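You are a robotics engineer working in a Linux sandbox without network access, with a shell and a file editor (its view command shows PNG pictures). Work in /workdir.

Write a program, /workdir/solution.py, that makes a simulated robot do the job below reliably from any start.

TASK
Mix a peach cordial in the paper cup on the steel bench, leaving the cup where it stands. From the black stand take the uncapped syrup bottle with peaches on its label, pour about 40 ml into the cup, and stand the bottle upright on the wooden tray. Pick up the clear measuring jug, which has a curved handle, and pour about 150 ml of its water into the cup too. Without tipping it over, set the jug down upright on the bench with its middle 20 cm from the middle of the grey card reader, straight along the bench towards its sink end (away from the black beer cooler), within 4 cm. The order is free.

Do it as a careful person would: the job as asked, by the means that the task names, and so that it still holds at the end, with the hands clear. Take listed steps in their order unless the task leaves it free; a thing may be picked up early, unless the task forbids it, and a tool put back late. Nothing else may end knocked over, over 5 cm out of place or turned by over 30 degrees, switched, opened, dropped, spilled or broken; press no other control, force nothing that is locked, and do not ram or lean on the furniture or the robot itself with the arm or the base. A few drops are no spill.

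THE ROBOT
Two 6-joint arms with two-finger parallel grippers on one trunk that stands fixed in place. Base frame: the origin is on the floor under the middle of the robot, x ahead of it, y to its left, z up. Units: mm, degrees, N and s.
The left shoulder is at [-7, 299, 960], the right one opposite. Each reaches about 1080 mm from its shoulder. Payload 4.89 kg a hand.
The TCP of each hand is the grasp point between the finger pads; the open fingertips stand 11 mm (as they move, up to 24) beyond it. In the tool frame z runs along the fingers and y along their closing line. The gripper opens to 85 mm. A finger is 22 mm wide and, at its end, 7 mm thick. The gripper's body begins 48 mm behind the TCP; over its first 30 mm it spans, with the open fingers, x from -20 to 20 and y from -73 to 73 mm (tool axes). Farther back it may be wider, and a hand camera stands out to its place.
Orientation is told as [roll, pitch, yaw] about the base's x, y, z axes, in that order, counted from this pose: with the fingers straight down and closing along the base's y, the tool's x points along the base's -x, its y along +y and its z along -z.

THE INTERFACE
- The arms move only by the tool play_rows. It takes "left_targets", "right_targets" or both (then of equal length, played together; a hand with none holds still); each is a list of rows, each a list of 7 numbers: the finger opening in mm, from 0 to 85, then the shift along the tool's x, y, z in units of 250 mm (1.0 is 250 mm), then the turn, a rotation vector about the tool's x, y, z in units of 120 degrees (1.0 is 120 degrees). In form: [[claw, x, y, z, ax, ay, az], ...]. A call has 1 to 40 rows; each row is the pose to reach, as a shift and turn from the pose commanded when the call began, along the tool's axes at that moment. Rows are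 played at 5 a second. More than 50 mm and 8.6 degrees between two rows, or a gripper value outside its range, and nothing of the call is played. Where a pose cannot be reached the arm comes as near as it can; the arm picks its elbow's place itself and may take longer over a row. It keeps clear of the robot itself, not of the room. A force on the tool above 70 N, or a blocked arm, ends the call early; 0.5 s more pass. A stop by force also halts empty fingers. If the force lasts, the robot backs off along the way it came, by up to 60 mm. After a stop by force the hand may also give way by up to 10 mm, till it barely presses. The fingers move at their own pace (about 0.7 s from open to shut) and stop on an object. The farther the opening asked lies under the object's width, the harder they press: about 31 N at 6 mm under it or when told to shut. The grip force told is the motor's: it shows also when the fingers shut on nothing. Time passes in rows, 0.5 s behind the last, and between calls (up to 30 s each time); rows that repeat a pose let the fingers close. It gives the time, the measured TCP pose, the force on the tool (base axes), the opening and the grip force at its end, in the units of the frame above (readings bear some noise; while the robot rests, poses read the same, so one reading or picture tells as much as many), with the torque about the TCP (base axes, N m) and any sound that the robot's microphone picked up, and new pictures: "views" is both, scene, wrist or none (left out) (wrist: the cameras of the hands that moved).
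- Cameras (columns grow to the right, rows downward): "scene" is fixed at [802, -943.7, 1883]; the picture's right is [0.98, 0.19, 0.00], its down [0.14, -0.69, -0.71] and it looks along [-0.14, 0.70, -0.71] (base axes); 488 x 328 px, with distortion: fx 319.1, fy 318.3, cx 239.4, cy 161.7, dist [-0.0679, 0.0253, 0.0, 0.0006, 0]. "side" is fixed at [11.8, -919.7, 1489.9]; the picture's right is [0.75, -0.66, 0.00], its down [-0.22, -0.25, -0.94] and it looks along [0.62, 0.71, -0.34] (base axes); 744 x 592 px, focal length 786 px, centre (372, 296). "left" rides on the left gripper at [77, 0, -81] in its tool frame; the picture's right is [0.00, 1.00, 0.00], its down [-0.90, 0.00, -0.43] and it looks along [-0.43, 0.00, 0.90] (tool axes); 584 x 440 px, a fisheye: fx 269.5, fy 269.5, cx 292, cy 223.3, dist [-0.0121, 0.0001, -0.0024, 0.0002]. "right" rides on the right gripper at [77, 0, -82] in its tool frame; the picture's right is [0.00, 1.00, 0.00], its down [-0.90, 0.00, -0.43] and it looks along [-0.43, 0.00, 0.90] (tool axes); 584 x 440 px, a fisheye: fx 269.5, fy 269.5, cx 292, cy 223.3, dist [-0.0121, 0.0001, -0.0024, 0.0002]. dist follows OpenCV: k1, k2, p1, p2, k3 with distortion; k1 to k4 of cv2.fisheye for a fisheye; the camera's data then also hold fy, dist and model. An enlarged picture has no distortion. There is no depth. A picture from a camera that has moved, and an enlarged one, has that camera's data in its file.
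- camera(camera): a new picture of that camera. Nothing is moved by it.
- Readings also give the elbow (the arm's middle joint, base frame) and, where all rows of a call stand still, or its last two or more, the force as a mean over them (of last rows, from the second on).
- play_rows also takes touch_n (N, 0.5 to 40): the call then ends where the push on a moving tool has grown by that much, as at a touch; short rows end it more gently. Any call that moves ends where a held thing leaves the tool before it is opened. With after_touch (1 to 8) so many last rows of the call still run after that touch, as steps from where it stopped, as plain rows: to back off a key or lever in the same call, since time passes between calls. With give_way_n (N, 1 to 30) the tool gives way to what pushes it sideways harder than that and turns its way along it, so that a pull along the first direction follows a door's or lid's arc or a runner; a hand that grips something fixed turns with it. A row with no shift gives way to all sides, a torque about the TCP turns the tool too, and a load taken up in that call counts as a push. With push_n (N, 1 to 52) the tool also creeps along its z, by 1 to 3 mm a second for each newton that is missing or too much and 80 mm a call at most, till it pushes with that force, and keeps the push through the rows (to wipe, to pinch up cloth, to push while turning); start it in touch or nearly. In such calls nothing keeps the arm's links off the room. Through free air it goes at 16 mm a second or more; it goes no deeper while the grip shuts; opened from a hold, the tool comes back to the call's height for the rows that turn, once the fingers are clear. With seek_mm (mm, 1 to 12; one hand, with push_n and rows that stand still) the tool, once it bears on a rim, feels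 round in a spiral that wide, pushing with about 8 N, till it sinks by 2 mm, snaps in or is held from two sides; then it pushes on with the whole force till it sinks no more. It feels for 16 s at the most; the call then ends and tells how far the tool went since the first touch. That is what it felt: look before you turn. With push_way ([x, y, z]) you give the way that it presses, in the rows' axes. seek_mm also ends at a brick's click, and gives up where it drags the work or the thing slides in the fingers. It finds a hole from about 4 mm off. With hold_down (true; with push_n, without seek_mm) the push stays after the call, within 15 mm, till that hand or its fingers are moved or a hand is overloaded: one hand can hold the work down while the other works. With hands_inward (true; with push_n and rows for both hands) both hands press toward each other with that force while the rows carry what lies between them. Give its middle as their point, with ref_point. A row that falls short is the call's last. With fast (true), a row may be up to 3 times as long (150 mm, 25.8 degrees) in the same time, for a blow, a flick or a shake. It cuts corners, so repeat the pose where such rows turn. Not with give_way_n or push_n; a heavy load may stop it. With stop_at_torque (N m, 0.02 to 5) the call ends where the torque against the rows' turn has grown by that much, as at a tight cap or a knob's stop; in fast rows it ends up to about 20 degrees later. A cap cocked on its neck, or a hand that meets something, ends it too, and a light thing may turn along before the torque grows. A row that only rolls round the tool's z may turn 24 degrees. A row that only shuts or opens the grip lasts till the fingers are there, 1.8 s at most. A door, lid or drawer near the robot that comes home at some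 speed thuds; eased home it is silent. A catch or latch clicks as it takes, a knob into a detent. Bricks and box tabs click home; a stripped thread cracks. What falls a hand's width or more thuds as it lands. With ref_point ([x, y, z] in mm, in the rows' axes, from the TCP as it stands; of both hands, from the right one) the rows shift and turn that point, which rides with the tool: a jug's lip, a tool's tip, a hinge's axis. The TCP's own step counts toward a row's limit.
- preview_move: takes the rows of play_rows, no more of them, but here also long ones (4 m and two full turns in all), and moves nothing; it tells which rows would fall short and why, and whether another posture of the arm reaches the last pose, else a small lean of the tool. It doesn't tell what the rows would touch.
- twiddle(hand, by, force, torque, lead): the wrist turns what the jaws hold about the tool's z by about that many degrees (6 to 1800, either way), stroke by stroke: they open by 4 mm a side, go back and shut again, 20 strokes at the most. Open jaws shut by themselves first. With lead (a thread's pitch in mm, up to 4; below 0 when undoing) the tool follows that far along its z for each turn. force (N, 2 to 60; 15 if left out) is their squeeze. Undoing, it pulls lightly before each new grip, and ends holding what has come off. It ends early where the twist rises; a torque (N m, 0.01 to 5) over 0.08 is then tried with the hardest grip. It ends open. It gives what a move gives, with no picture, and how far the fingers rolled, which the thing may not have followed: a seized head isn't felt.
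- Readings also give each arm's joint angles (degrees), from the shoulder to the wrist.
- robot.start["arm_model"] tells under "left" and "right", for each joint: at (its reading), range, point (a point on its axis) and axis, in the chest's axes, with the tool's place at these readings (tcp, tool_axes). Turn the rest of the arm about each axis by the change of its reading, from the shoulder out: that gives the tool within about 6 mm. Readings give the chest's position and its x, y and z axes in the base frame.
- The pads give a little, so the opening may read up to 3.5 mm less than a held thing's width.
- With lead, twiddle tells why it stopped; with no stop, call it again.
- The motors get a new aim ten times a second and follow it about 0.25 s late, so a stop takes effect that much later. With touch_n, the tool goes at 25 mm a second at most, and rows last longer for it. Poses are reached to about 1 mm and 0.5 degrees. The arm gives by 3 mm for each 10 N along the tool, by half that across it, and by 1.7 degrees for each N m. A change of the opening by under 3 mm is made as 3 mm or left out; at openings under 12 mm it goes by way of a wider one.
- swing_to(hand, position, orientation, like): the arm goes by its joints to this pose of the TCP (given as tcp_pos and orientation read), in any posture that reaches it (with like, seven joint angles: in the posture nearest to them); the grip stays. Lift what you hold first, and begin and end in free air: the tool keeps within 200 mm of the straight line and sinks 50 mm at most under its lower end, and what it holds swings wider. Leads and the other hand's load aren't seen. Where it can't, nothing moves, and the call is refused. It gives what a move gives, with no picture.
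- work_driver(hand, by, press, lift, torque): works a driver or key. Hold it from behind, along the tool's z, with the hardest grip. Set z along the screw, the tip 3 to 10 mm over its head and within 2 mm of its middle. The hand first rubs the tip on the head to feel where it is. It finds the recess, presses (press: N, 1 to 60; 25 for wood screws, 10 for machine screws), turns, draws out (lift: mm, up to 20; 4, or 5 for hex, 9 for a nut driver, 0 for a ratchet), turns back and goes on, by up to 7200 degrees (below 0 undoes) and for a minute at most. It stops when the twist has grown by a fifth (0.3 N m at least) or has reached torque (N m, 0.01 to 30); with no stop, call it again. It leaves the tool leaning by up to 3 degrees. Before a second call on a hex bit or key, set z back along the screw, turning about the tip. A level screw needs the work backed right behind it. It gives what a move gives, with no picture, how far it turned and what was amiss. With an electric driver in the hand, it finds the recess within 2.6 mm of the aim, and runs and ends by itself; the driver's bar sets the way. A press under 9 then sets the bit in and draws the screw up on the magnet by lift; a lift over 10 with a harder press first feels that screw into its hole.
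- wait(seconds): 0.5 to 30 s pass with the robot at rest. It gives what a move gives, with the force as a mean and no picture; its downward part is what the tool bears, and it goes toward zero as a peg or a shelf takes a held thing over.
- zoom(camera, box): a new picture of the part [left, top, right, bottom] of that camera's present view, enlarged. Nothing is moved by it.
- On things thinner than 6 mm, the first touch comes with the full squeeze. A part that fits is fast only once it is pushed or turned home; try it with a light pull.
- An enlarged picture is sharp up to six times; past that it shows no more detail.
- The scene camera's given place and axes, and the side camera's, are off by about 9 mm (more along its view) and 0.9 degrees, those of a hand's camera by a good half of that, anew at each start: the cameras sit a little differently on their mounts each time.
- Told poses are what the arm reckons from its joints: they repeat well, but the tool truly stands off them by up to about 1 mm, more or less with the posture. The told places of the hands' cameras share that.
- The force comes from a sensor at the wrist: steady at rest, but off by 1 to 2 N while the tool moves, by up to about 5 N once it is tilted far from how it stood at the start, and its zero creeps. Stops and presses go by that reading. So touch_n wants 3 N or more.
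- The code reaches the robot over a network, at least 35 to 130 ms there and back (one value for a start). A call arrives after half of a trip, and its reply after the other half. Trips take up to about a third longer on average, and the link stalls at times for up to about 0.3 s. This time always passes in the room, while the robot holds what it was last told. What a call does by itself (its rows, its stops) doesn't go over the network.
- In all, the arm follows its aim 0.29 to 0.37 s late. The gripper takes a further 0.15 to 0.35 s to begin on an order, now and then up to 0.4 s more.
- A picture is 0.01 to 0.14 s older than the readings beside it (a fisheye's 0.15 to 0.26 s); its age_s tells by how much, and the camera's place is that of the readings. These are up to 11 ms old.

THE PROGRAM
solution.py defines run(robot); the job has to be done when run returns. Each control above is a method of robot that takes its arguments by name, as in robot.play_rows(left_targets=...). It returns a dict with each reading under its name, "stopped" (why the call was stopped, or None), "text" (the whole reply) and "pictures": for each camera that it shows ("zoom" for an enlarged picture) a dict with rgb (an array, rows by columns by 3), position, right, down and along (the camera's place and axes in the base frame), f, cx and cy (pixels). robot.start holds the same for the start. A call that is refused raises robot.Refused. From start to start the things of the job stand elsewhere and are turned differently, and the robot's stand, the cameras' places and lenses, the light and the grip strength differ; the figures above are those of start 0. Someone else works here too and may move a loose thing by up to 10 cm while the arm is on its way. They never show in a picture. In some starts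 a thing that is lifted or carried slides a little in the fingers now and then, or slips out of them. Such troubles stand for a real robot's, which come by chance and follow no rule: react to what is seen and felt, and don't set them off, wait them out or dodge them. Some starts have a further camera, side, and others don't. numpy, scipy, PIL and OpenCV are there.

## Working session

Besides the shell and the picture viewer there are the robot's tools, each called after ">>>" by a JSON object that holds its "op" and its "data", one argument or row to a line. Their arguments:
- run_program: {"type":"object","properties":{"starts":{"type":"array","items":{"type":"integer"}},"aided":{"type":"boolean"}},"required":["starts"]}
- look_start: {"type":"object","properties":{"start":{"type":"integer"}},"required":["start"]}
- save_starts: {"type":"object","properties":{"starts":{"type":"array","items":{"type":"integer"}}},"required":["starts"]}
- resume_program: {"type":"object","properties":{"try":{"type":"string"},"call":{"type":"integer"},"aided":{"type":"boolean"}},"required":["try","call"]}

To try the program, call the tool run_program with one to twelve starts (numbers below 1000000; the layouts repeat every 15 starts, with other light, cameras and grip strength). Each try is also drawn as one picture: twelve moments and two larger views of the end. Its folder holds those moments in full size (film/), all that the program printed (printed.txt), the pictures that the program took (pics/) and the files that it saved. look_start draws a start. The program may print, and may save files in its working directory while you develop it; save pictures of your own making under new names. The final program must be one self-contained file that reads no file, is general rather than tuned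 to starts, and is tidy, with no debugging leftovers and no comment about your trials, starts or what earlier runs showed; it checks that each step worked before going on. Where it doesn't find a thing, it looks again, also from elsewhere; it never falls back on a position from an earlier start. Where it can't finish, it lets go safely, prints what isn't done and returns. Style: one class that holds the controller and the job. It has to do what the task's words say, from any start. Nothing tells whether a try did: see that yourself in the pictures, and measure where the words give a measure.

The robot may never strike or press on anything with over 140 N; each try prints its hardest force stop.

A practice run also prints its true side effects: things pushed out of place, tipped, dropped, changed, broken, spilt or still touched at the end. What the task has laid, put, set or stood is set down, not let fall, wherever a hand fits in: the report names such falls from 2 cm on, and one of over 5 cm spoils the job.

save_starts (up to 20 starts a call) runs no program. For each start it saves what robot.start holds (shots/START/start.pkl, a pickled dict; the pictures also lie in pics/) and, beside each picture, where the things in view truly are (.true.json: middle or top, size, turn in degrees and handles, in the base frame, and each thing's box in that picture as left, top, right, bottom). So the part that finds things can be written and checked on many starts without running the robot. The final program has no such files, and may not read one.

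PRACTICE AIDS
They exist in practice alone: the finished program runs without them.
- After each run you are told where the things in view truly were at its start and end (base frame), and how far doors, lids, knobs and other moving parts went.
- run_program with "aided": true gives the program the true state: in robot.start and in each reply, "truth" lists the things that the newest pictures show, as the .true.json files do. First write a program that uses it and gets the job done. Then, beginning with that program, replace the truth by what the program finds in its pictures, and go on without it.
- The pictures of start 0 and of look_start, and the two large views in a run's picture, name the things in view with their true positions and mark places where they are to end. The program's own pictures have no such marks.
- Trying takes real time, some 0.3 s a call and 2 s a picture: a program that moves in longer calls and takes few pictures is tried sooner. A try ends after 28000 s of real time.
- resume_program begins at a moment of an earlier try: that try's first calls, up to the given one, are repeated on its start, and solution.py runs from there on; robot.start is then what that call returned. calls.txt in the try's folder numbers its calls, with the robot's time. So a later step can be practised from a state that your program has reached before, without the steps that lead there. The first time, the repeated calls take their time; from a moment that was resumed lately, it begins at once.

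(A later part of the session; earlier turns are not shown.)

View /workdir/v/a.png

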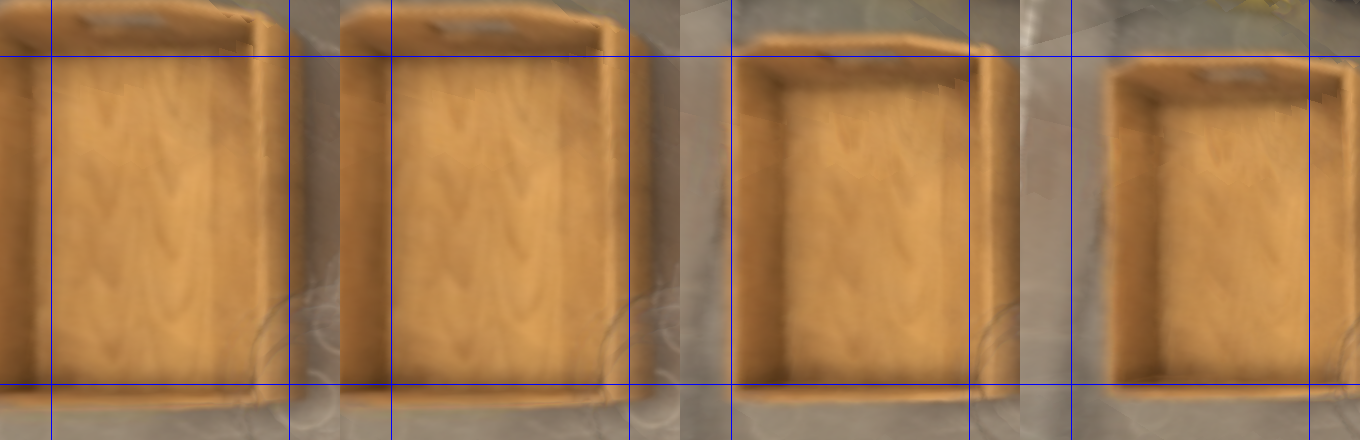

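```bash
cd /workdir; ls; wc -l src/*; cat src/a_geom.py
```

```text
__pycache__
_dev.py
dev.py
fake.py
geo.py
kin.py
lib0.py
mont.py
pics
pics.py
runs
shots
solution.py
src
start0
t1.py
t2.py
t3.py
truth.py
v
  292 src/a_geom.py
  276 src/b_find.py
  146 src/b_view.py
  219 src/c_motion.py
   76 src/d_plan.py
   50 src/x_exp.py
   79 src/x_exp2.py
   20 src/x_survey.py
 1158 total
"""Mixes a peach cordial: syrup from the bottle and water from the jug go into the paper cup.

The right hand pours while the left hand's camera reads the level in the cup. Every move is
checked beforehand against a model of the room and of the things found on the bench.
Units are mm, ml, degrees and N; a pose is (position, axes) in the base frame.
"""
import heapq
import itertools
import math
import warnings
from types import SimpleNamespace

import cv2
import numpy as np
from scipy import ndimage
from scipy.optimize import least_squares, minimize
from scipy.spatial.transform import Rotation

UP = np.array([0.0, 0.0, 1.0])
FINGERS_DOWN = np.diag([-1.0, 1.0, -1.0])
OTHER = {"left": "right", "right": "left"}

# The arms: link lengths, joint ranges and the hand camera's mount.
SHOULDER = np.array([60.0, -420.0, 960.0])
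UPPER_ARM, FOREARM, WRIST_SIDE, WRIST_STEP, TOOL_LENGTH = 425.0, 392.0, 134.0, 100.0, 242.0
JOINT_RANGE = np.array([[-167, 167], [-92, 109], [12, 160], [-62, 269], [-167, 167], [-171, 171.0]])
MIRROR = {"left": np.array([1.0, -1.0, 1.0]), "right": np.ones(3)}
CAMERA_PLACE = np.array([77.0, 0.0, -81.5])
CAMERA_AXES = np.array([[0.0, -0.9025, -0.4308], [1.0, 0.0, 0.0], [0.0, -0.4308, 0.9025]])

# The furniture as boxes (x0, x1, y0, y1, z0, z1), from the bench's front corner at the cooler end.
BENCH_TOP = 900.0
FURNITURE = {
    "bench": (0, 720, -1500, 0, 0, 900),
    "stand": (235, 760, 95, 580, 0, 900),
    "wall": (710, 920, -1520, 880, 0, 2500),
    "stop cock": (660, 740, -175, -105, 900, 1090),
    "shelf": (482, 740, -1520, -337, 1392, 1425),
    "glasses": (530, 740, -1520, -350, 1425, 1620),
    "bracket": (520, 740, -475, -440, 1335, 1400),
    "bracket foot": (600, 740, -475, -440, 1225, 1400),
    "cooler": (248, 740, 208, 580, 900, 1850),
    "cooler handle": (380, 505, 180, 210, 1130, 1220),
    "other bottles": (403, 680, 102, 185, 900, 1230),
    "beer glass": (248, 308, 131, 191, 900, 1060),
    "taps": (105, 250, 260, 500, 1150, 1490),
    "drip tray": (80, 250, 220, 500, 900, 1075),
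    "keg": (-180, 235, -5, 580, 0, 900),
    "counter": (-880, 740, 580, 1180, 0, 1500),
    "plate": (35, 245, -1015, -805, 900, 925),
    "sponge": (350, 740, -1520, -920, 900, 955),
    "spray": (595, 740, -1040, -915, 900, 1180),
    "grill": (400, 740, -1520, -1140, 900, 1120),
    "bottle cap": (560, 615, -115, -62, 900, 930),
}
TRUNK = [(-130, 180, -510, 510, 0, 805), (-135, -50, -45, 65, 0, 1900)]

# The things, each in its own frame: z up from its foot, the jug's x towards its handle.
CUP_HEIGHT, CUP_RADIUS, CUP_ROLL = 112.0, 44.7, 1.6
CUP_FLOOR, CUP_FLOOR_BORE, CUP_TOP_BORE = 6.0, 29.5, 42.0
WALL_HEIGHTS = np.arange(-6, 102, 0.25)
JUG_HEIGHT, JUG_RADIUS, JUG_RIM, JUG_SPOUT, JUG_HANDLE = 145.0, 59.5, 58.5, 71.0, 94.5
BOTTLE_HEIGHT, BOTTLE_RADIUS, NECK_RADIUS, STRIPE_HEIGHT = 316.0, 38.0, 14.5, 288.0
READER_HALF, TRAY_HALF, TRAY_FLOOR = (88.0, 41.0), (164.0, 119.0), 9.0


def unit(v):
    v = np.asarray(v, float)
    return v / np.linalg.norm(v, axis=-1, keepdims=True)


def turn(axis, degrees):
    return Rotation.from_rotvec(unit(axis) * math.radians(degrees)).as_matrix()


def heading(degrees):
    return np.array([math.cos(math.radians(degrees)), math.sin(math.radians(degrees)), 0.0])


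def bearing(v):
    return math.degrees(math.atan2(v[1], v[0]))


def wrap(degrees):
    return (degrees + 180.0) % 360.0 - 180.0


def axes_along(z, x):
    """Axes with the given z and an x as near as can be to the given one."""
    z = unit(z)
    x = unit(x - z * np.dot(x, z))
    return np.column_stack([x, np.cross(z, x), z])


def angle_between(a, b):
    return math.degrees(Rotation.from_matrix(a.T @ b).magnitude())


def compose(a, b):
    return a[0] + a[1] @ b[0], a[1] @ b[1]


def invert(a):
    return -a[1].T @ a[0], a[1].T


def shifted(pose, by):
    return pose[0] + by, pose[1]


def line(a, b, mm=20.0, degrees=6.0):
    """Evenly spaced poses after a, up to and including b."""
    spin = Rotation.from_matrix(a[1].T @ b[1]).as_rotvec()
    n = math.ceil(max(1, np.linalg.norm(b[0] - a[0]) / mm, math.degrees(np.linalg.norm(spin)) / degrees))
    parts = np.arange(1, n + 1) / n
    turns = Rotation.from_rotvec(np.outer(parts, spin)).as_matrix()
    return [(a[0] + (b[0] - a[0]) * s, a[1] @ r) for s, r in zip(parts, turns)]


def camera_pose(eye, target, roll):
    """The tool pose that has its camera at eye, looking at target; roll 0 puts the fingers above."""
    along = unit(target - eye)
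    down = turn(along, roll) @ axes_along(along, UP + [0.01, 0, 0])[:, 0]
    axes = np.column_stack([np.cross(down, along), down, along]) @ CAMERA_AXES.T
    return eye - axes @ CAMERA_PLACE, axes


def rowdot(a, b):
    return np.sum(a * b, axis=-1)


def forward(hand, joints):
    """TCP positions, tool axes and the arm's corner points for an array of joint angles."""
    q = np.radians(np.atleast_2d(joints))[:, :, None]
    zero = np.zeros_like(q[:, 0])
    ahead = np.hstack([np.cos(q[:, 0]), np.sin(q[:, 0]), zero])
    side = np.cross(UP, ahead)
    pitch = q[:, 1] + q[:, 2] - q[:, 3]
    step = ahead * np.cos(pitch) - UP * np.sin(pitch)
    z = side * np.cos(q[:, 4]) - np.cross(step, side) * np.sin(q[:, 4])
    x = -step * np.cos(q[:, 5]) - np.cross(z, step) * np.sin(q[:, 5])
    elbow = SHOULDER + UPPER_ARM * (ahead * np.sin(q[:, 1]) + UP * np.cos(q[:, 1]))
    wrist = elbow + FOREARM * (ahead * np.sin(q[:, 1] + q[:, 2]) + UP * np.cos(q[:, 1] + q[:, 2]))
    beside = WRIST_SIDE * side
    centre = wrist + beside + WRIST_STEP * step
    m = MIRROR[hand]
    corners = np.stack([SHOULDER + beside, elbow + beside, elbow, wrist, wrist + beside, centre], 1) * m
    x, z = x * m, z * m
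    return corners[:, -1] + TOOL_LENGTH * z, np.stack([x, np.cross(z, x), z], 2), corners


def inverse(hand, poses, wrist):
    """Joint angles for each pose, NaN where it is out of reach; wrist is the fifth joint's sign."""
    m = MIRROR[hand]
    axes = np.array([pose[1] for pose in poses])
    x, z = axes[:, :, 0] * m, axes[:, :, 2] * m
    centre = np.array([pose[0] for pose in poses]) * m - TOOL_LENGTH * z - SHOULDER
    out = np.hypot(centre[:, 0], centre[:, 1])
    q1 = np.arctan2(centre[:, 1], centre[:, 0]) - np.arcsin(WRIST_SIDE / np.maximum(out, 200))
    ahead = np.column_stack([np.cos(q1), np.sin(q1), 0 * q1])
    side = np.cross(UP, ahead)
    q5 = wrist * np.arccos(np.clip(rowdot(z, side), -1, 1))
    pitch = np.arctan2(-wrist * rowdot(z, ahead), -wrist * z[:, 2])
    step = ahead * np.cos(pitch)[:, None] - np.outer(np.sin(pitch), UP)
    q6 = np.arctan2(-rowdot(x, np.cross(z, step)), -rowdot(x, step))
    far = rowdot(centre - WRIST_STEP * step, ahead)
    high = centre[:, 2] - WRIST_STEP * step[:, 2]
    bend = np.clip((far ** 2 + high ** 2 - UPPER_ARM ** 2 - FOREARM ** 2) / (2 * UPPER_ARM * FOREARM), -1, 1)
    q3 = np.arccos(bend)
    q2 = np.arctan2(far, high) - np.arctan2(FOREARM * np.sin(q3), UPPER_ARM + FOREARM * bend)
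    q = np.degrees(np.column_stack([q1, q2, q3, q2 + q3 - pitch, q5, q6]))
    q[:, 3] = (q[:, 3] + 76) % 360 - 76
    within = ((q >= JOINT_RANGE[:, 0]) & (q <= JOINT_RANGE[:, 1])).all(axis=1)
    q[~within | (out < 200)] = np.nan
    return q


def inverse_path(hand, poses, wrist):
    """Like inverse, but also NaN where a joint would have to jump between two poses."""
    q = inverse(hand, poses, wrist)
    q[1:][np.abs(np.diff(q, axis=0)).max(axis=1) > 25] = np.nan
    return q


def joint_line(hand, a, b):
    """Joint angles after a, up to and including b, close enough together to be rows."""
    tcp, axes, _ = forward(hand, np.linspace(a, b, 13))
    spins = Rotation.from_matrix(axes[:-1].transpose(0, 2, 1) @ axes[1:]).magnitude()
    pace = max(np.linalg.norm(np.diff(tcp, axis=0), axis=1).max() / 40, math.degrees(spins.max()) / 7.5)
    return np.linspace(a, b, math.ceil(max(12 * pace, np.abs(b - a).max() / 9, 1)) + 1)[1:]


def cheapest_chain(costs, goals, leg, tries=1500):
    """The joined legs of the cheapest way from node 0 to a goal; leg(a, b) is None where it is barred."""
    left = costs[:, goals].min(axis=1)
    reached = {0: []}
    queue = [(costs[0, node] + left[node], costs[0, node], 0, node) for node in range(1, len(costs))]
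    heapq.heapify(queue)
    while queue and tries:
        _, spent, last, node = heapq.heappop(queue)
        if node in reached:
            continue
        tries -= 1
        path = leg(last, node)
        if path is None:
            continue
        reached[node] = reached[last] + list(path)
        if node in goals:
            return reached[node]
        for other in set(range(len(costs))) - set(reached):
            heapq.heappush(queue, (spent + costs[node, other] + left[other], spent + costs[node, other], node, other))
    return None


def finger_spheres(opening):
    half = opening / 2
    finger = [(half + 3, 12, 12), (half + 9, -8, 14), (half + 19, -28, 16), (half * 0.6 + 38, -48, 16),
              (half * 0.25 + 50, -70, 17)]
    return np.array([(0, side * y, z, r) for side in (-1, 1) for y, z, r in finger], float)


HAND_SPHERES = np.array([(0, 0, -72, 27), (0, 0, -110, 42), (0, 0, -150, 42), (0, 0, -195, 45), (0, 0, -242, 52),
                         (0, 0, -265, 45), (-43, 0, -105, 23), (82, 0, -97, 22), (55, 0, -110, 14)], float)
# Spheres along the links: first corner, second corner, part of the way, radius.
LINK_SPHERES = np.array([(0, 1, s, 60) for s in np.linspace(0.18, 1.05, 7)] + [(1, 2, s, 64) for s in (0.5, 1.05)]
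                        + [(2, 3, s, 47) for s in np.linspace(0.15, 1, 8)]
                        + [(3, 4, s, 48) for s in (-0.12, 0.35, 0.7, 1.0)]
                        + [(4, 5, s, 48) for s in (-0.2, 0.5)])


def arm_spheres(hand, joints, in_tool):
    """Centres (poses by spheres by 3) and radii of spheres that cover the arm and those in its tool."""
    tcp, axes, corners = forward(hand, joints)
    a, b = corners[:, LINK_SPHERES[:, 0].astype(int)], corners[:, LINK_SPHERES[:, 1].astype(int)]
    in_tool = np.vstack([HAND_SPHERES, in_tool])
    held = tcp[:, None] + in_tool[:, :3] @ axes.transpose(0, 2, 1)
    return np.hstack([a + (b - a) * LINK_SPHERES[:, 2:3], held]), np.r_[LINK_SPHERES[:, 3], in_tool[:, 3]]


def gaps_between(a, a_radii, b, b_radii):
    """For each pose, the least gap between two sets of spheres."""
    squares = rowdot(a, a)[:, :, None] + rowdot(b, b)[:, None] - 2 * a @ b.transpose(0, 2, 1)
    return (np.sqrt(np.maximum(squares, 0)) - a_radii[:, None] - b_radii).min(axis=(1, 2))


def box_distance(points, boxes):
    """How far each point is from the nearest box (x0, x1, y0, y1, z0, z1); below 0 inside one."""
    boxes = np.asarray(boxes, float)
    gap = np.maximum(boxes[:, ::2] - points[..., None, :], points[..., None, :] - boxes[:, 1::2])
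    outside = np.sqrt(np.sum(np.maximum(gap, 0) ** 2, axis=-1))
    return (outside + np.minimum(gap.max(axis=-1), 0)).min(axis=-1)


def post_distance(points, place, radius, top):
    """How far each point is from an upright cylinder."""
    aside = np.hypot(points[..., 0] - place[0], points[..., 1] - place[1]) - radius
    above = points[..., 2] - top
    return np.hypot(np.maximum(aside, 0), np.maximum(above, 0)) + np.minimum(np.maximum(aside, above), 0)


def ring(count, radius, z, size):
    return [(*(radius * heading(360 * i / count))[:2], z, size) for i in range(count)]


LOAD_SPHERES = {
    "bottle": np.array(ring(6, 26, 13, 14) + [(0, 0, z, 40) for z in range(45, 200, 30)]
                       + [(0, 0, 228, 27), (0, 0, 260, 16), (0, 0, 285, 15), (0, 0, 305, 14)], float),
    "jug": np.array(ring(8, 38, 14, 15) + ring(10, 52, 137, 9) + [(0, 0, 54, 54), (0, 0, 92, 56), (-67, 0, 140, 6)]
                    + [(94, 0, z, 13) for z in (45, 70, 95, 125)], float),
}


def thing_distance(name, pose, points):
    """How far each point is from a thing that stands at pose."""
    p = (points - pose[0]) @ pose[1]
    if name == "cup":
        return post_distance(p, (0, 0), CUP_RADIUS + 1, CUP_HEIGHT)
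    if name == "bottle":
        return np.minimum(post_distance(p, (0, 0), BOTTLE_RADIUS + 1, 225), post_distance(p, (0, 0), 18, BOTTLE_HEIGHT))
    if name == "jug":
        parts = [((0, 0), JUG_RADIUS + 1), ((-60, 0), 14), ((70, 0), 14), ((90, 0), 14)]
        return np.min([post_distance(p, at, radius, JUG_HEIGHT) for at, radius in parts], axis=0)
    if name == "reader":
        x, y = READER_HALF
        return box_distance(p, [(-x, x, -y, y, -50, 54)])
    x, y = TRAY_HALF
    return box_distance(p, [(-x, x, -y, y, -50, 52), (-x, 14 - x, -y, y, -50, 76), (x - 14, x, -y, y, -50, 76)])


def standing(place, yaw=0.0, lift=0.0):
    """The pose of a thing that stands on the bench, or that much above it."""
    return np.array([place[0], place[1], BENCH_TOP + lift]), turn(UP, yaw)
```

```bash
cd /workdir; cat src/b_view.py src/b_find.py
```

```text
# ---- Pictures

def make_view(hand, picture, opening):
    """A picture of a hand's camera with its geometry, and a mask of where the fingers leave it clear."""
    axes = np.column_stack([picture["right"], picture["down"], picture["along"]]).astype(float)
    view = SimpleNamespace(hand=hand, rgb=np.ascontiguousarray(picture["rgb"]),
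                           pose=(np.array(picture["position"], float), axes),
                           focal=np.array([picture["f"], picture.get("fy", picture["f"])], float),
                           centre=np.array([picture["cx"], picture["cy"]], float) - 0.5,
                           fisheye=picture["dist"] if picture.get("model") == "fisheye" else None)
    rows, columns = view.rgb.shape[:2]
    rays = own_rays(view, np.stack(np.meshgrid(np.arange(0, columns, 4), np.arange(0, rows, 4)), -1) + 1.5)
    knuckles = [(12, side * (opening / 4 + 14), -50, 21) for side in (-1, 1)]
    fingers = np.vstack([finger_spheres(opening), knuckles, HAND_SPHERES[:1]])
    centres = (fingers[:, :3] - CAMERA_PLACE) @ CAMERA_AXES
    hidden = (np.linalg.norm(np.cross(rays[:, :, None], centres), axis=-1) < fingers[:, 3] + 1).any(axis=-1)
    hidden |= rays[..., 2] < math.cos(math.radians(60))
    view.clear = cv2.resize(np.uint8(~hidden), (columns, rows), interpolation=cv2.INTER_NEAREST)
    view.clear[[0, 1, -2, -1]] = view.clear[:, [0, 1, -2, -1]] = 0
    logs = np.log(np.float32(view.rgb) + 12)
    view.light = logs.mean(axis=2)
    view.tint = cv2.GaussianBlur(logs[..., :2] - logs[..., 1:], (0, 0), 0.7)
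    return view


def nudged(pose, change):
    """The pose after a shift and a turn (a rotation vector) in its own axes."""
    return compose(pose, (change[:3], Rotation.from_rotvec(change[3:], degrees=True).as_matrix()))


def correct_view(view, mount_error, cast):
    view.pose = nudged(view.pose, mount_error)
    view.tint = view.tint - np.float32(cast)
    return view


def lens_bend(view, angle):
    return 1 + sum(k * angle ** (2 * i + 2) for i, k in enumerate(view.fisheye))


def own_rays(view, at):
    flat = (at - view.centre) / view.focal
    if view.fisheye is None:
        return unit(np.concatenate([flat, np.ones_like(flat[..., :1])], -1))
    seen = angle = np.linalg.norm(flat, axis=-1, keepdims=True) + 1e-9
    for _ in range(5):
        angle = seen / lens_bend(view, angle)
    return np.concatenate([flat / seen * np.sin(angle), np.cos(angle)], -1)


def pixels(view, points):
    own = (points - view.pose[0]) @ view.pose[1]
    if view.fisheye is None:
        return own[..., :2] / np.maximum(own[..., 2:], 1e-3) * view.focal + view.centre
    aside = np.linalg.norm(own[..., :2], axis=-1, keepdims=True) + 1e-9
    angle = np.minimum(np.arctan2(aside, own[..., 2:]), 1.5)
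    return own[..., :2] / aside * angle * lens_bend(view, angle) * view.focal + view.centre


def sample(view, image, points):
    """The image's values at a two-dimensional array of points; NaN where these are out of sight."""
    at = np.clip(pixels(view, points), -1e4, 1e4).astype(np.float32)
    values = cv2.remap(np.float32(image), at, None, cv2.INTER_LINEAR)
    values[cv2.remap(view.clear, at, None, cv2.INTER_NEAREST) == 0] = np.nan
    return values


def level_grid(box, z, step):
    """Points on the level z within the box (x0, x1, y0, y1)."""
    x, y = np.meshgrid(np.arange(box[0], box[1], step), np.arange(box[2], box[3], step), indexing="ij")
    return np.stack([x, y, np.full(x.shape, z)], -1).astype(float)


def box_around(place, reach):
    return place[0] - reach, place[0] + reach, place[1] - reach, place[1] + reach


def mean_of_seen(values, axis=0, least=0.0):
    """The mean without the NaNs, pulled towards zero where fewer than least values are there."""
    seen = np.isfinite(values).sum(axis=axis)
    return np.nansum(values, axis=axis) / np.maximum(seen, max(least, 1e-9))


def mosaic(views, images, grid):
    """What the views agree on at the points of the grid."""
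    with warnings.catch_warnings():
        warnings.simplefilter("ignore")
        return np.nanmedian([sample(view, image, grid) for view, image in zip(views, images)], axis=0)


def moved(image, by):
    """The image as read that many cells further on."""
    matrix = np.float32([[1, 0, by[1]], [0, 1, by[0]]])
    return cv2.warpAffine(image, matrix, image.shape[1::-1], flags=cv2.INTER_LINEAR | cv2.WARP_INVERSE_MAP,
                          borderValue=math.nan)


def peak(scores):
    return np.unravel_index(np.argmax(np.nan_to_num(scores, nan=-1e9)), scores.shape)


def mount_errors(views):
    """How each hand's camera sits off its told pose, from marks that several views share."""
    sift = cv2.SIFT_create(1500, contrastThreshold=0.015)
    marks = []
    for view in views:
        points, looks = sift.detectAndCompute(cv2.cvtColor(view.rgb, cv2.COLOR_RGB2GRAY),
                                              cv2.erode(view.clear, np.ones((9, 9), np.uint8)))
        marks.append((own_rays(view, np.array([point.pt for point in points]) - 0.25), looks))
    pairs = []
    for a, b in itertools.combinations(range(len(views)), 2):
        matches = cv2.BFMatcher().knnMatch(marks[a][1], marks[b][1], k=2)
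        good = np.array([(m.queryIdx, m.trainIdx) for m, second in matches if m.distance < 0.75 * second.distance])
        if len(good) and np.linalg.norm(views[a].pose[0] - views[b].pose[0]) > 40:
            pairs.append((a, b, marks[a][0][good[:, 0]], marks[b][0][good[:, 1]]))

    def misses(errors):
        """For each pair of rays, the angles by which they miss each other and the bench top."""
        poses = [nudged(view.pose, errors[:6] if view.hand == "left" else errors[6:]) for view in views]
        angles, heights = [], []
        for a, b, from_a, from_b in pairs:
            p, q, between = from_a @ poses[a][1].T, from_b @ poses[b][1].T, poses[b][0] - poses[a][0]
            across = np.cross(p, q)
            angles.append(across @ between / np.sqrt(np.sum(np.cross(between, p) ** 2 + np.cross(between, q) ** 2, 1)))
            far = rowdot(np.cross(between, q), across) / rowdot(across, across)
            heights.append((poses[a][0][2] + far * p[:, 2] - BENCH_TOP) / np.abs(far) * np.linalg.norm(across, axis=1))
        return np.degrees(np.concatenate(angles)), np.degrees(np.concatenate(heights))

    def residuals(errors):
        angles, heights = misses(errors)
        return np.r_[softened(np.r_[angles[near], heights[on_bench] / 1.5] / scale), errors / spread]

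    errors, spread = np.zeros(12), np.tile([3.5, 3.5, 3.5, 0.4, 0.4, 0.4], 2)
    for scale in (0.8, 0.3, 0.15, 0.1):
        angles, heights = misses(errors)
        near = np.abs(angles) < 4 * scale
        on_bench = near & (np.abs(heights) < 2 * scale) & (scale < 0.2)
        errors = least_squares(residuals, errors, x_scale=spread, max_nfev=25).x
    return {"left": errors[:6], "right": errors[6:]}


def softened(residuals):
    """Residuals that give wild ones little say in a least squares fit."""
    return np.sign(residuals) * np.sqrt(np.log1p(residuals ** 2))


# ---- Finding things. Each finder gives a pose and a score from 0 to 1 for how well the pictures bear it out.

def find_bench(views):
    """The room's frame, from the bench's front edge and the edge at its cooler end."""
    step = 3.0
    grid = level_grid((0, 1400, -900, 750), BENCH_TOP, step)
    light = mosaic(views, [view.light for view in views], grid).astype(np.float32)
    rises = [np.tanh((moved(light, way) - moved(light, -way)) / 0.12) for way in (np.array([1, 0]), np.array([0, -1]))]
    best = (None, -1.0)
    for yaw in np.arange(-12, 12.1, 0.5):
        matrix = cv2.getRotationMatrix2D((300, 140), -yaw, 1)
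        front, end = (cv2.warpAffine(np.nan_to_num(rise), matrix, rise.shape[::-1]) for rise in rises)
        front = cv2.blur(front, (270, 1), anchor=(269, 0), borderType=cv2.BORDER_CONSTANT)
        end = cv2.blur(end, (1, 200), anchor=(0, 0), borderType=cv2.BORDER_CONSTANT)
        scores = (front + end) / 2
        scores[:78] = scores[230:] = scores[:, :270] = 0
        row, column = peak(scores)
        if scores[row, column] > best[1]:
            at = cv2.invertAffineTransform(matrix) @ [column, row, 1]
            corner = grid[0, 0] * [1, 1, 0] + step * np.array([at[1], at[0], 0])
            best = (corner, turn(UP, yaw)), scores[row, column]
    return best


def dark_line(inside, on, outside):
    return np.minimum(inside, outside) - on


def bright_rim(inside, on, outside):
    return np.abs(inside - outside)


def find_ring(views, box, z, radius):
    """The middle of the circle on the level z along which the views best show a dark line."""
    step, pad = 2.0, math.ceil(radius / 2) + 3
    grid = level_grid(np.array(box) + np.array([-1, 1, -1, 1]) * pad * step, z, step)
    rows, columns = np.array(grid.shape[:2]) - 2 * pad
    total, count = np.zeros((rows, columns)), np.zeros((rows, columns))
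    for view in views:
        blur = max(0.5, 0.8 * view.focal[0] / (view.pose[0][2] - z))
        light = sample(view, cv2.GaussianBlur(view.light, (0, 0), blur), grid)
        for angle in range(0, 360, 10):
            cells = [np.rint(pad + (radius + out) / step * heading(angle)[:2]).astype(int) for out in (-4, 0, 4)]
            votes = np.tanh(dark_line(*(light[i:i + rows, j:j + columns] for i, j in cells)) / 0.12)
            total += np.nan_to_num(np.maximum(votes, -0.2))
            count += np.isfinite(votes)
    scores = total / np.maximum(count, 30 if len(views) < 3 else 90)
    row, column = peak(scores)
    return grid[row + pad, column + pad]


def fit_outline(views, pose, outline, spread, contrast, reaches):
    """Moves the pose, about as far as spread allows, till its outline (points, outward ways) lies on the pictures'."""
    points, ways = outline
    free = np.flatnonzero(spread)
    change = np.zeros(6)

    def residuals(values):
        change[free] = values
        place, axes = nudged(pose, change)
        misses = [rowdot(pixels(view, place + points[keep] @ axes.T) - found, normals)
                  for view, keep, found, normals in sightings]
        return np.r_[softened(np.concatenate(misses) / max(reach / 3, 0.5)), values / np.array(spread)[free]]

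    for reach in reaches:
        place, axes = nudged(pose, change)
        sightings = [trace(view, place + points @ axes.T, ways @ axes.T, axes[:, 2], contrast, reach) for view in views]
        if sum(keep.sum() for _, keep, _, _ in sightings) < 10:
            return pose, 0.0
        fit = least_squares(residuals, change[free], x_scale=np.array(spread)[free])
        residuals(fit.x)
    return nudged(pose, change), np.sum(np.abs(fit.fun[:-len(free)]) < 1.1) / len(points) / len(views)


def trace(view, points, ways, up, contrast, reach):
    """Where the view shows a line or edge near the points: which of them, the pixels (in mm) and the normals."""
    at = pixels(view, points)
    along = unit(pixels(view, points + 0.1 * np.cross(up, ways)) - at)
    normals = along[:, ::-1] * [1, -1]
    per_mm = view.focal[0] / np.linalg.norm(points - view.pose[0], axis=1, keepdims=True)
    offsets = np.arange(-reach, reach + 0.01, 0.1)
    light = np.where(view.clear, cv2.GaussianBlur(view.light, (0, 0), 0.8), np.nan).astype(np.float32)
    width = np.maximum(1.0, 2.0 / per_mm) * (2.2 if contrast is dark_line else 0.6)
    strips = [cv2.remap(light, np.float32(at[:, None] + ((offsets + side * width) * per_mm)[..., None] * normals[:, None]),
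                        None, cv2.INTER_LINEAR, borderValue=math.nan) for side in (-1, 0, 1)]
    strength = np.nan_to_num(contrast(*strips))
    keep = strength.max(axis=1) > 0.04
    found = at + offsets[strength.argmax(axis=1), None] * per_mm * normals
    return view, keep, found[keep], (normals / per_mm)[keep]


def jug_rim():
    angles = np.r_[np.arange(-40, 40, 2.5), np.arange(40, 320, 4)]
    radii = JUG_RIM + 12 * np.exp(-(angles / 17) ** 2)
    points = np.array([-radius * heading(angle) + (JUG_HEIGHT - 1) * UP for angle, radius in zip(angles, radii)])
    return points, unit(np.cross(np.roll(points, -1, 0) - np.roll(points, 1, 0), UP))


def fit_cup(view, pose, reaches):
    """Moves the cup's pose to where the view shows the far side and the flanks of its rim."""
    middle = pose[0] + (CUP_HEIGHT - CUP_ROLL) * UP
    ways = np.array([heading(bearing(middle - view.pose[0]) + angle) for angle in range(-117, 118, 3)])
    sights = unit(middle + CUP_RADIUS * ways - view.pose[0])
    outward = unit(np.cross(sights, np.cross(ways, UP)))
    outward *= np.sign(rowdot(outward, ways))[:, None]
    points = (CUP_RADIUS - CUP_ROLL) * ways + CUP_ROLL * outward + (CUP_HEIGHT - CUP_ROLL) * UP
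    return fit_outline([view], standing(pose[0]), (points, ways), [5, 5, 0, 0, 0, 0], bright_rim, reaches)


def cup_scores(view, places):
    """How much it looks as if a white cup with two brown bands stood at each of the places."""
    front = unit((view.pose[0] - places) * [1, 1, 0])
    aside = np.cross(UP, front)

    def brown(z, angles=(-65, -35, 0, 35, 65)):
        ways = np.array([heading(angle) for angle in angles]) * (30 + 13 * z / CUP_HEIGHT)
        points = places[:, None] + ways[:, :1] * front[:, None] + ways[:, 1:2] * aside[:, None] + z * UP
        return sample(view, view.tint.sum(axis=2), points)

    white = np.maximum(np.abs(brown(57)), np.abs(brown(102)))
    bands = np.tanh((np.minimum(np.minimum(brown(34), brown(81)), 0.6) - white) / 0.25).mean(axis=1)
    return bands - np.tanh(np.abs(brown(104, (120, 180, 240))) / 0.6).mean(axis=1) / 2


def find_cup(views, box):
    places = level_grid(box, BENCH_TOP, 5.0).reshape(-1, 3)
    for step in (1.5, None):
        parts = np.array_split(places, 4)
        scores = np.array([np.concatenate([cup_scores(view, part) for part in parts]) for view in views])
        scores = mean_of_seen(np.maximum(scores, 0), least=min(2, len(views)))
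        place = places[scores.argmax()]
        places = step and level_grid(box_around(place, 8), BENCH_TOP, step).reshape(-1, 3)
    pose, score = max((fit_cup(view, standing(place), (7, 4, 2)) for view in views), key=lambda found: found[1])
    return pose, score * (scores.max() > 0.15)


def cup_bore(z):
    return CUP_FLOOR_BORE + (CUP_TOP_BORE - CUP_FLOOR_BORE) * (z - CUP_FLOOR) / (CUP_HEIGHT - CUP_FLOOR)


def cup_volume(level):
    a, b = cup_bore(CUP_FLOOR), cup_bore(level)
    return math.pi / 3000 * (level - CUP_FLOOR) * (a * a + a * b + b * b)


def far_wall(view, image, cup):
    """The image on the cup's far inner wall, by direction and by height; NaN where the near rim hides it."""
    ways = np.array([heading(bearing(cup[0] - view.pose[0]) + angle) for angle in range(-60, 61, 2)])
    points = ways[:, None] * cup_bore(WALL_HEIGHTS)[:, None] + WALL_HEIGHTS[:, None] * UP
    eye = view.pose[0] - cup[0]
    at_rim = points + (eye - points) * (CUP_HEIGHT - points[..., 2:]) / (eye[2] - points[..., 2:])
    values = sample(view, image, cup[0] + points)
    values[(np.hypot(at_rim[..., 0], at_rim[..., 1]) > CUP_TOP_BORE - 3) & (rowdot(at_rim, ways[30]) < 0)] = np.nan
    return values


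def cup_level(view, cup, lowest):
    """The height at which the drink meets the cup's wall, and how clear that edge is."""
    wall = far_wall(view, cv2.GaussianBlur(view.light, (0, 0), 1.0), cup)
    rise = (np.roll(wall, -5, axis=1) - np.roll(wall, 5, axis=1))[:, 5:-5]
    heights = WALL_HEIGHTS[5:-5]
    shown = ndimage.gaussian_filter1d(mean_of_seen(np.tanh(rise / 0.15), least=15), 3) * (heights > lowest)
    near = np.abs(heights - heights[shown.argmax()]) < 3
    edges = np.nan_to_num(rise[:, near])
    edges = edges[edges.max(axis=1) > 0.5 * np.percentile(edges.max(axis=1), 75)]
    if not len(edges):
        return CUP_FLOOR, 0.0
    levels = np.sort(heights[near][edges.argmax(axis=1)])
    return levels[len(levels) // 4:len(levels) - len(levels) // 4].mean(), shown.max()


def find_jug(views, box):
    middle = find_ring(views, box, BENCH_TOP + JUG_HEIGHT - 1, JUG_RIM)
    points, ways = jug_rim()
    spout = np.hypot(points[:, 0], points[:, 1]) > JUG_RIM + 3
    yaws = np.arange(0, 360, 2)
    strips = [np.array([(points + out * ways)[spout] @ turn(UP, yaw).T for yaw in yaws]) + standing(middle)[0]
              for out in (-3.5, 0, 3.5)]
    votes = [np.tanh(dark_line(*(sample(view, view.light, strip) for strip in strips)) / 0.12) for view in views]
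    shown = ndimage.uniform_filter1d(mean_of_seen(np.hstack(votes), 1, spout.sum()), 3, mode="wrap")
    pose, score = fit_outline(views, standing(middle, yaws[shown.argmax()]), (points, ways), [5, 5, 0, 0, 0, 5],
                              dark_line, (4, 2))
    return pose, score * (shown.max() > 0.12)


def find_reader(views, box):
    """The card reader, by its red and green keys and its dark display."""
    step = 2.0
    grid = level_grid(np.array(box) + [-130, 130, -130, 130], BENCH_TOP + 26, step)
    tint = mosaic(views, [view.tint for view in views], grid).astype(np.float32)
    red, green = (np.tanh(cv2.blur(sign * tint[..., 0], (3, 3)) / size) for sign, size in ((1, 0.5), (-1, 0.2)))
    light = mosaic(views, [view.light for view in views], grid + 14 * UP).astype(np.float32)
    frame = [((x, side * 27), (x, side * 36)) for x in (-14, 3, 19) for side in (-1, 1)]
    frame += [((19, y), (30, y)) for y in (-20, 0, 20)]
    best = (None, 0.0)
    for yaw in range(0, 360, 2):
        def at(image, x, y):
            return moved(image, turn(UP, yaw) @ [x, y, 0] / step)
        keys = np.nan_to_num([at(red, -74, 16), at(green, -74, -16)])
        if keys.min(axis=0).max() > 0.2:
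            display = np.mean([np.tanh((at(light, *outside) - at(light, *inside)) / 0.6) for inside, outside in frame], 0)
            scores = np.nan_to_num(keys.sum(axis=0) + display) / 3 * (keys.min(axis=0) > 0.2)
            best = max(best, (standing(grid[peak(scores)], yaw), scores.max()), key=lambda found: found[1])
    return best


def find_tray(views, box):
    """The tray, as the box whose outline covers the wood colour in all views."""
    wood = [np.float32((view.tint[..., 0] > 0.1) & (view.tint[..., 1] > 0.3)) for view in views]
    grid = level_grid(np.array(box) + [-200, 200, -200, 200], BENCH_TOP + 30, 4.0)
    found = np.uint8(mean_of_seen(np.array([sample(view, image, grid) for view, image in zip(views, wood)])) > 0.65)
    found = cv2.morphologyEx(cv2.morphologyEx(found, cv2.MORPH_CLOSE, np.ones((5, 5))), cv2.MORPH_OPEN, np.ones((15, 15)))
    _, labels, stats, _ = cv2.connectedComponentsWithStats(found)
    if len(stats) < 2:
        return None, 0.0
    middle = grid[labels == 1 + stats[1:, cv2.CC_STAT_AREA].argmax()].mean(axis=0)
    x, y = TRAY_HALF
    corners = np.array([(a * x, b * y, z) for a in np.linspace(-1, 1, 5) for b in (-1, 1) for z in (0, 50)]
                       + [(a * x, b * y / 2, 75) for a in (-1, 1) for b in (-1, 1)])
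    weights = [np.where(view.clear, 2 * image - 1, 0) for view, image in zip(views, wood)]

    def cover(values):
        place, axes = standing(values[:2], values[2])
        total = area = 0
        for view, weight in zip(views, weights):
            hull = cv2.convexHull(np.int32(np.clip(pixels(view, place + corners @ axes.T), -3e3, 3e3) * 8))
            inside = cv2.fillConvexPoly(np.zeros_like(view.clear), hull, 1, shift=3) * view.clear
            total, area = total + weight[inside > 0].sum(), area + np.count_nonzero(inside)
        return total, total / max(area, 1)

    start = np.array(max(([*middle[:2], yaw] for yaw in range(0, 180, 15)), key=lambda values: cover(values)[0]))
    fit = minimize(lambda values: -cover(values)[0], start, method="Nelder-Mead",
                   options={"initial_simplex": start + np.vstack([np.zeros(3), np.diag([-30, 30, 8])]),
                            "xatol": 1, "fatol": 1e9})
    return standing(fit.x[:2], fit.x[2]), cover(fit.x)[1]


def find_peaches(views, box):
    """The spot of a label that has the colour of peaches."""
    grid = level_grid(box, BENCH_TOP + 68, 3.0)
    colours = [sample(view, np.clip(((view.tint - [0.32, 0.08]) / [0.15, 0.12]).min(axis=2), 0, 1), grid) for view in views]
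    scores = cv2.GaussianBlur(mean_of_seen(np.array(colours), least=min(2, len(views))), (0, 0), 3)
    return grid[peak(scores)], scores.max()


def neck_scores(view, places, axis):
    """How much it looks as if a bottle along the axis had its neck's gold stripe around each of the places."""
    front = view.pose[0] - places
    front = unit(front - np.outer(front @ axis, axis))
    aside = np.cross(axis, front)
    gold = np.minimum(view.tint[..., 0] * 2, view.tint[..., 1])

    def read(image, marks):
        marks = np.array([(NECK_RADIUS * math.sqrt(max(1 - (y / NECK_RADIUS) ** 2, 0)), y, z) for y, z in marks])
        return sample(view, image, places[:, None] + marks[:, :1] * front[:, None] + marks[:, 1:2] * aside[:, None]
                      + marks[:, 2:] * axis)

    across = (-12.5, -10, -5, 0, 5, 10, 12.5)
    stripe, over, band = ([(y, z) for y in across] for z in (0, 4.5, -6.5))
    beside = read(gold, [(-16.5, 0), (16.5, 0)])
    coloured = np.tanh((read(gold, stripe) - (read(gold, over) + read(gold, band)) / 2) / 0.3).mean(axis=1)
    lighter = np.tanh((read(view.light, stripe) - read(view.light, band)) / 0.5).mean(axis=1)
    ends = np.tanh((read(gold, stripe)[:, [0, -1]] - beside) / 0.3).mean(axis=1)
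    return np.nan_to_num(0.5 * coloured + 0.3 * lighter + 0.2 * ends)


def find_neck(view, pose, reach):
    """Moves a bottle's pose along the level to where the view shows its neck."""
    stripe = pose[0] + STRIPE_HEIGHT * pose[1][:, 2]
    for size, step in ((reach, 1.5), (6, 0.4)):
        places = level_grid(box_around(stripe, size), stripe[2], step).reshape(-1, 3)
        scores = np.concatenate([neck_scores(view, part, pose[1][:, 2]) for part in np.array_split(places, 8)])
        stripe = places[scores.argmax()]
    return (stripe - STRIPE_HEIGHT * pose[1][:, 2], pose[1]), scores.max()
```

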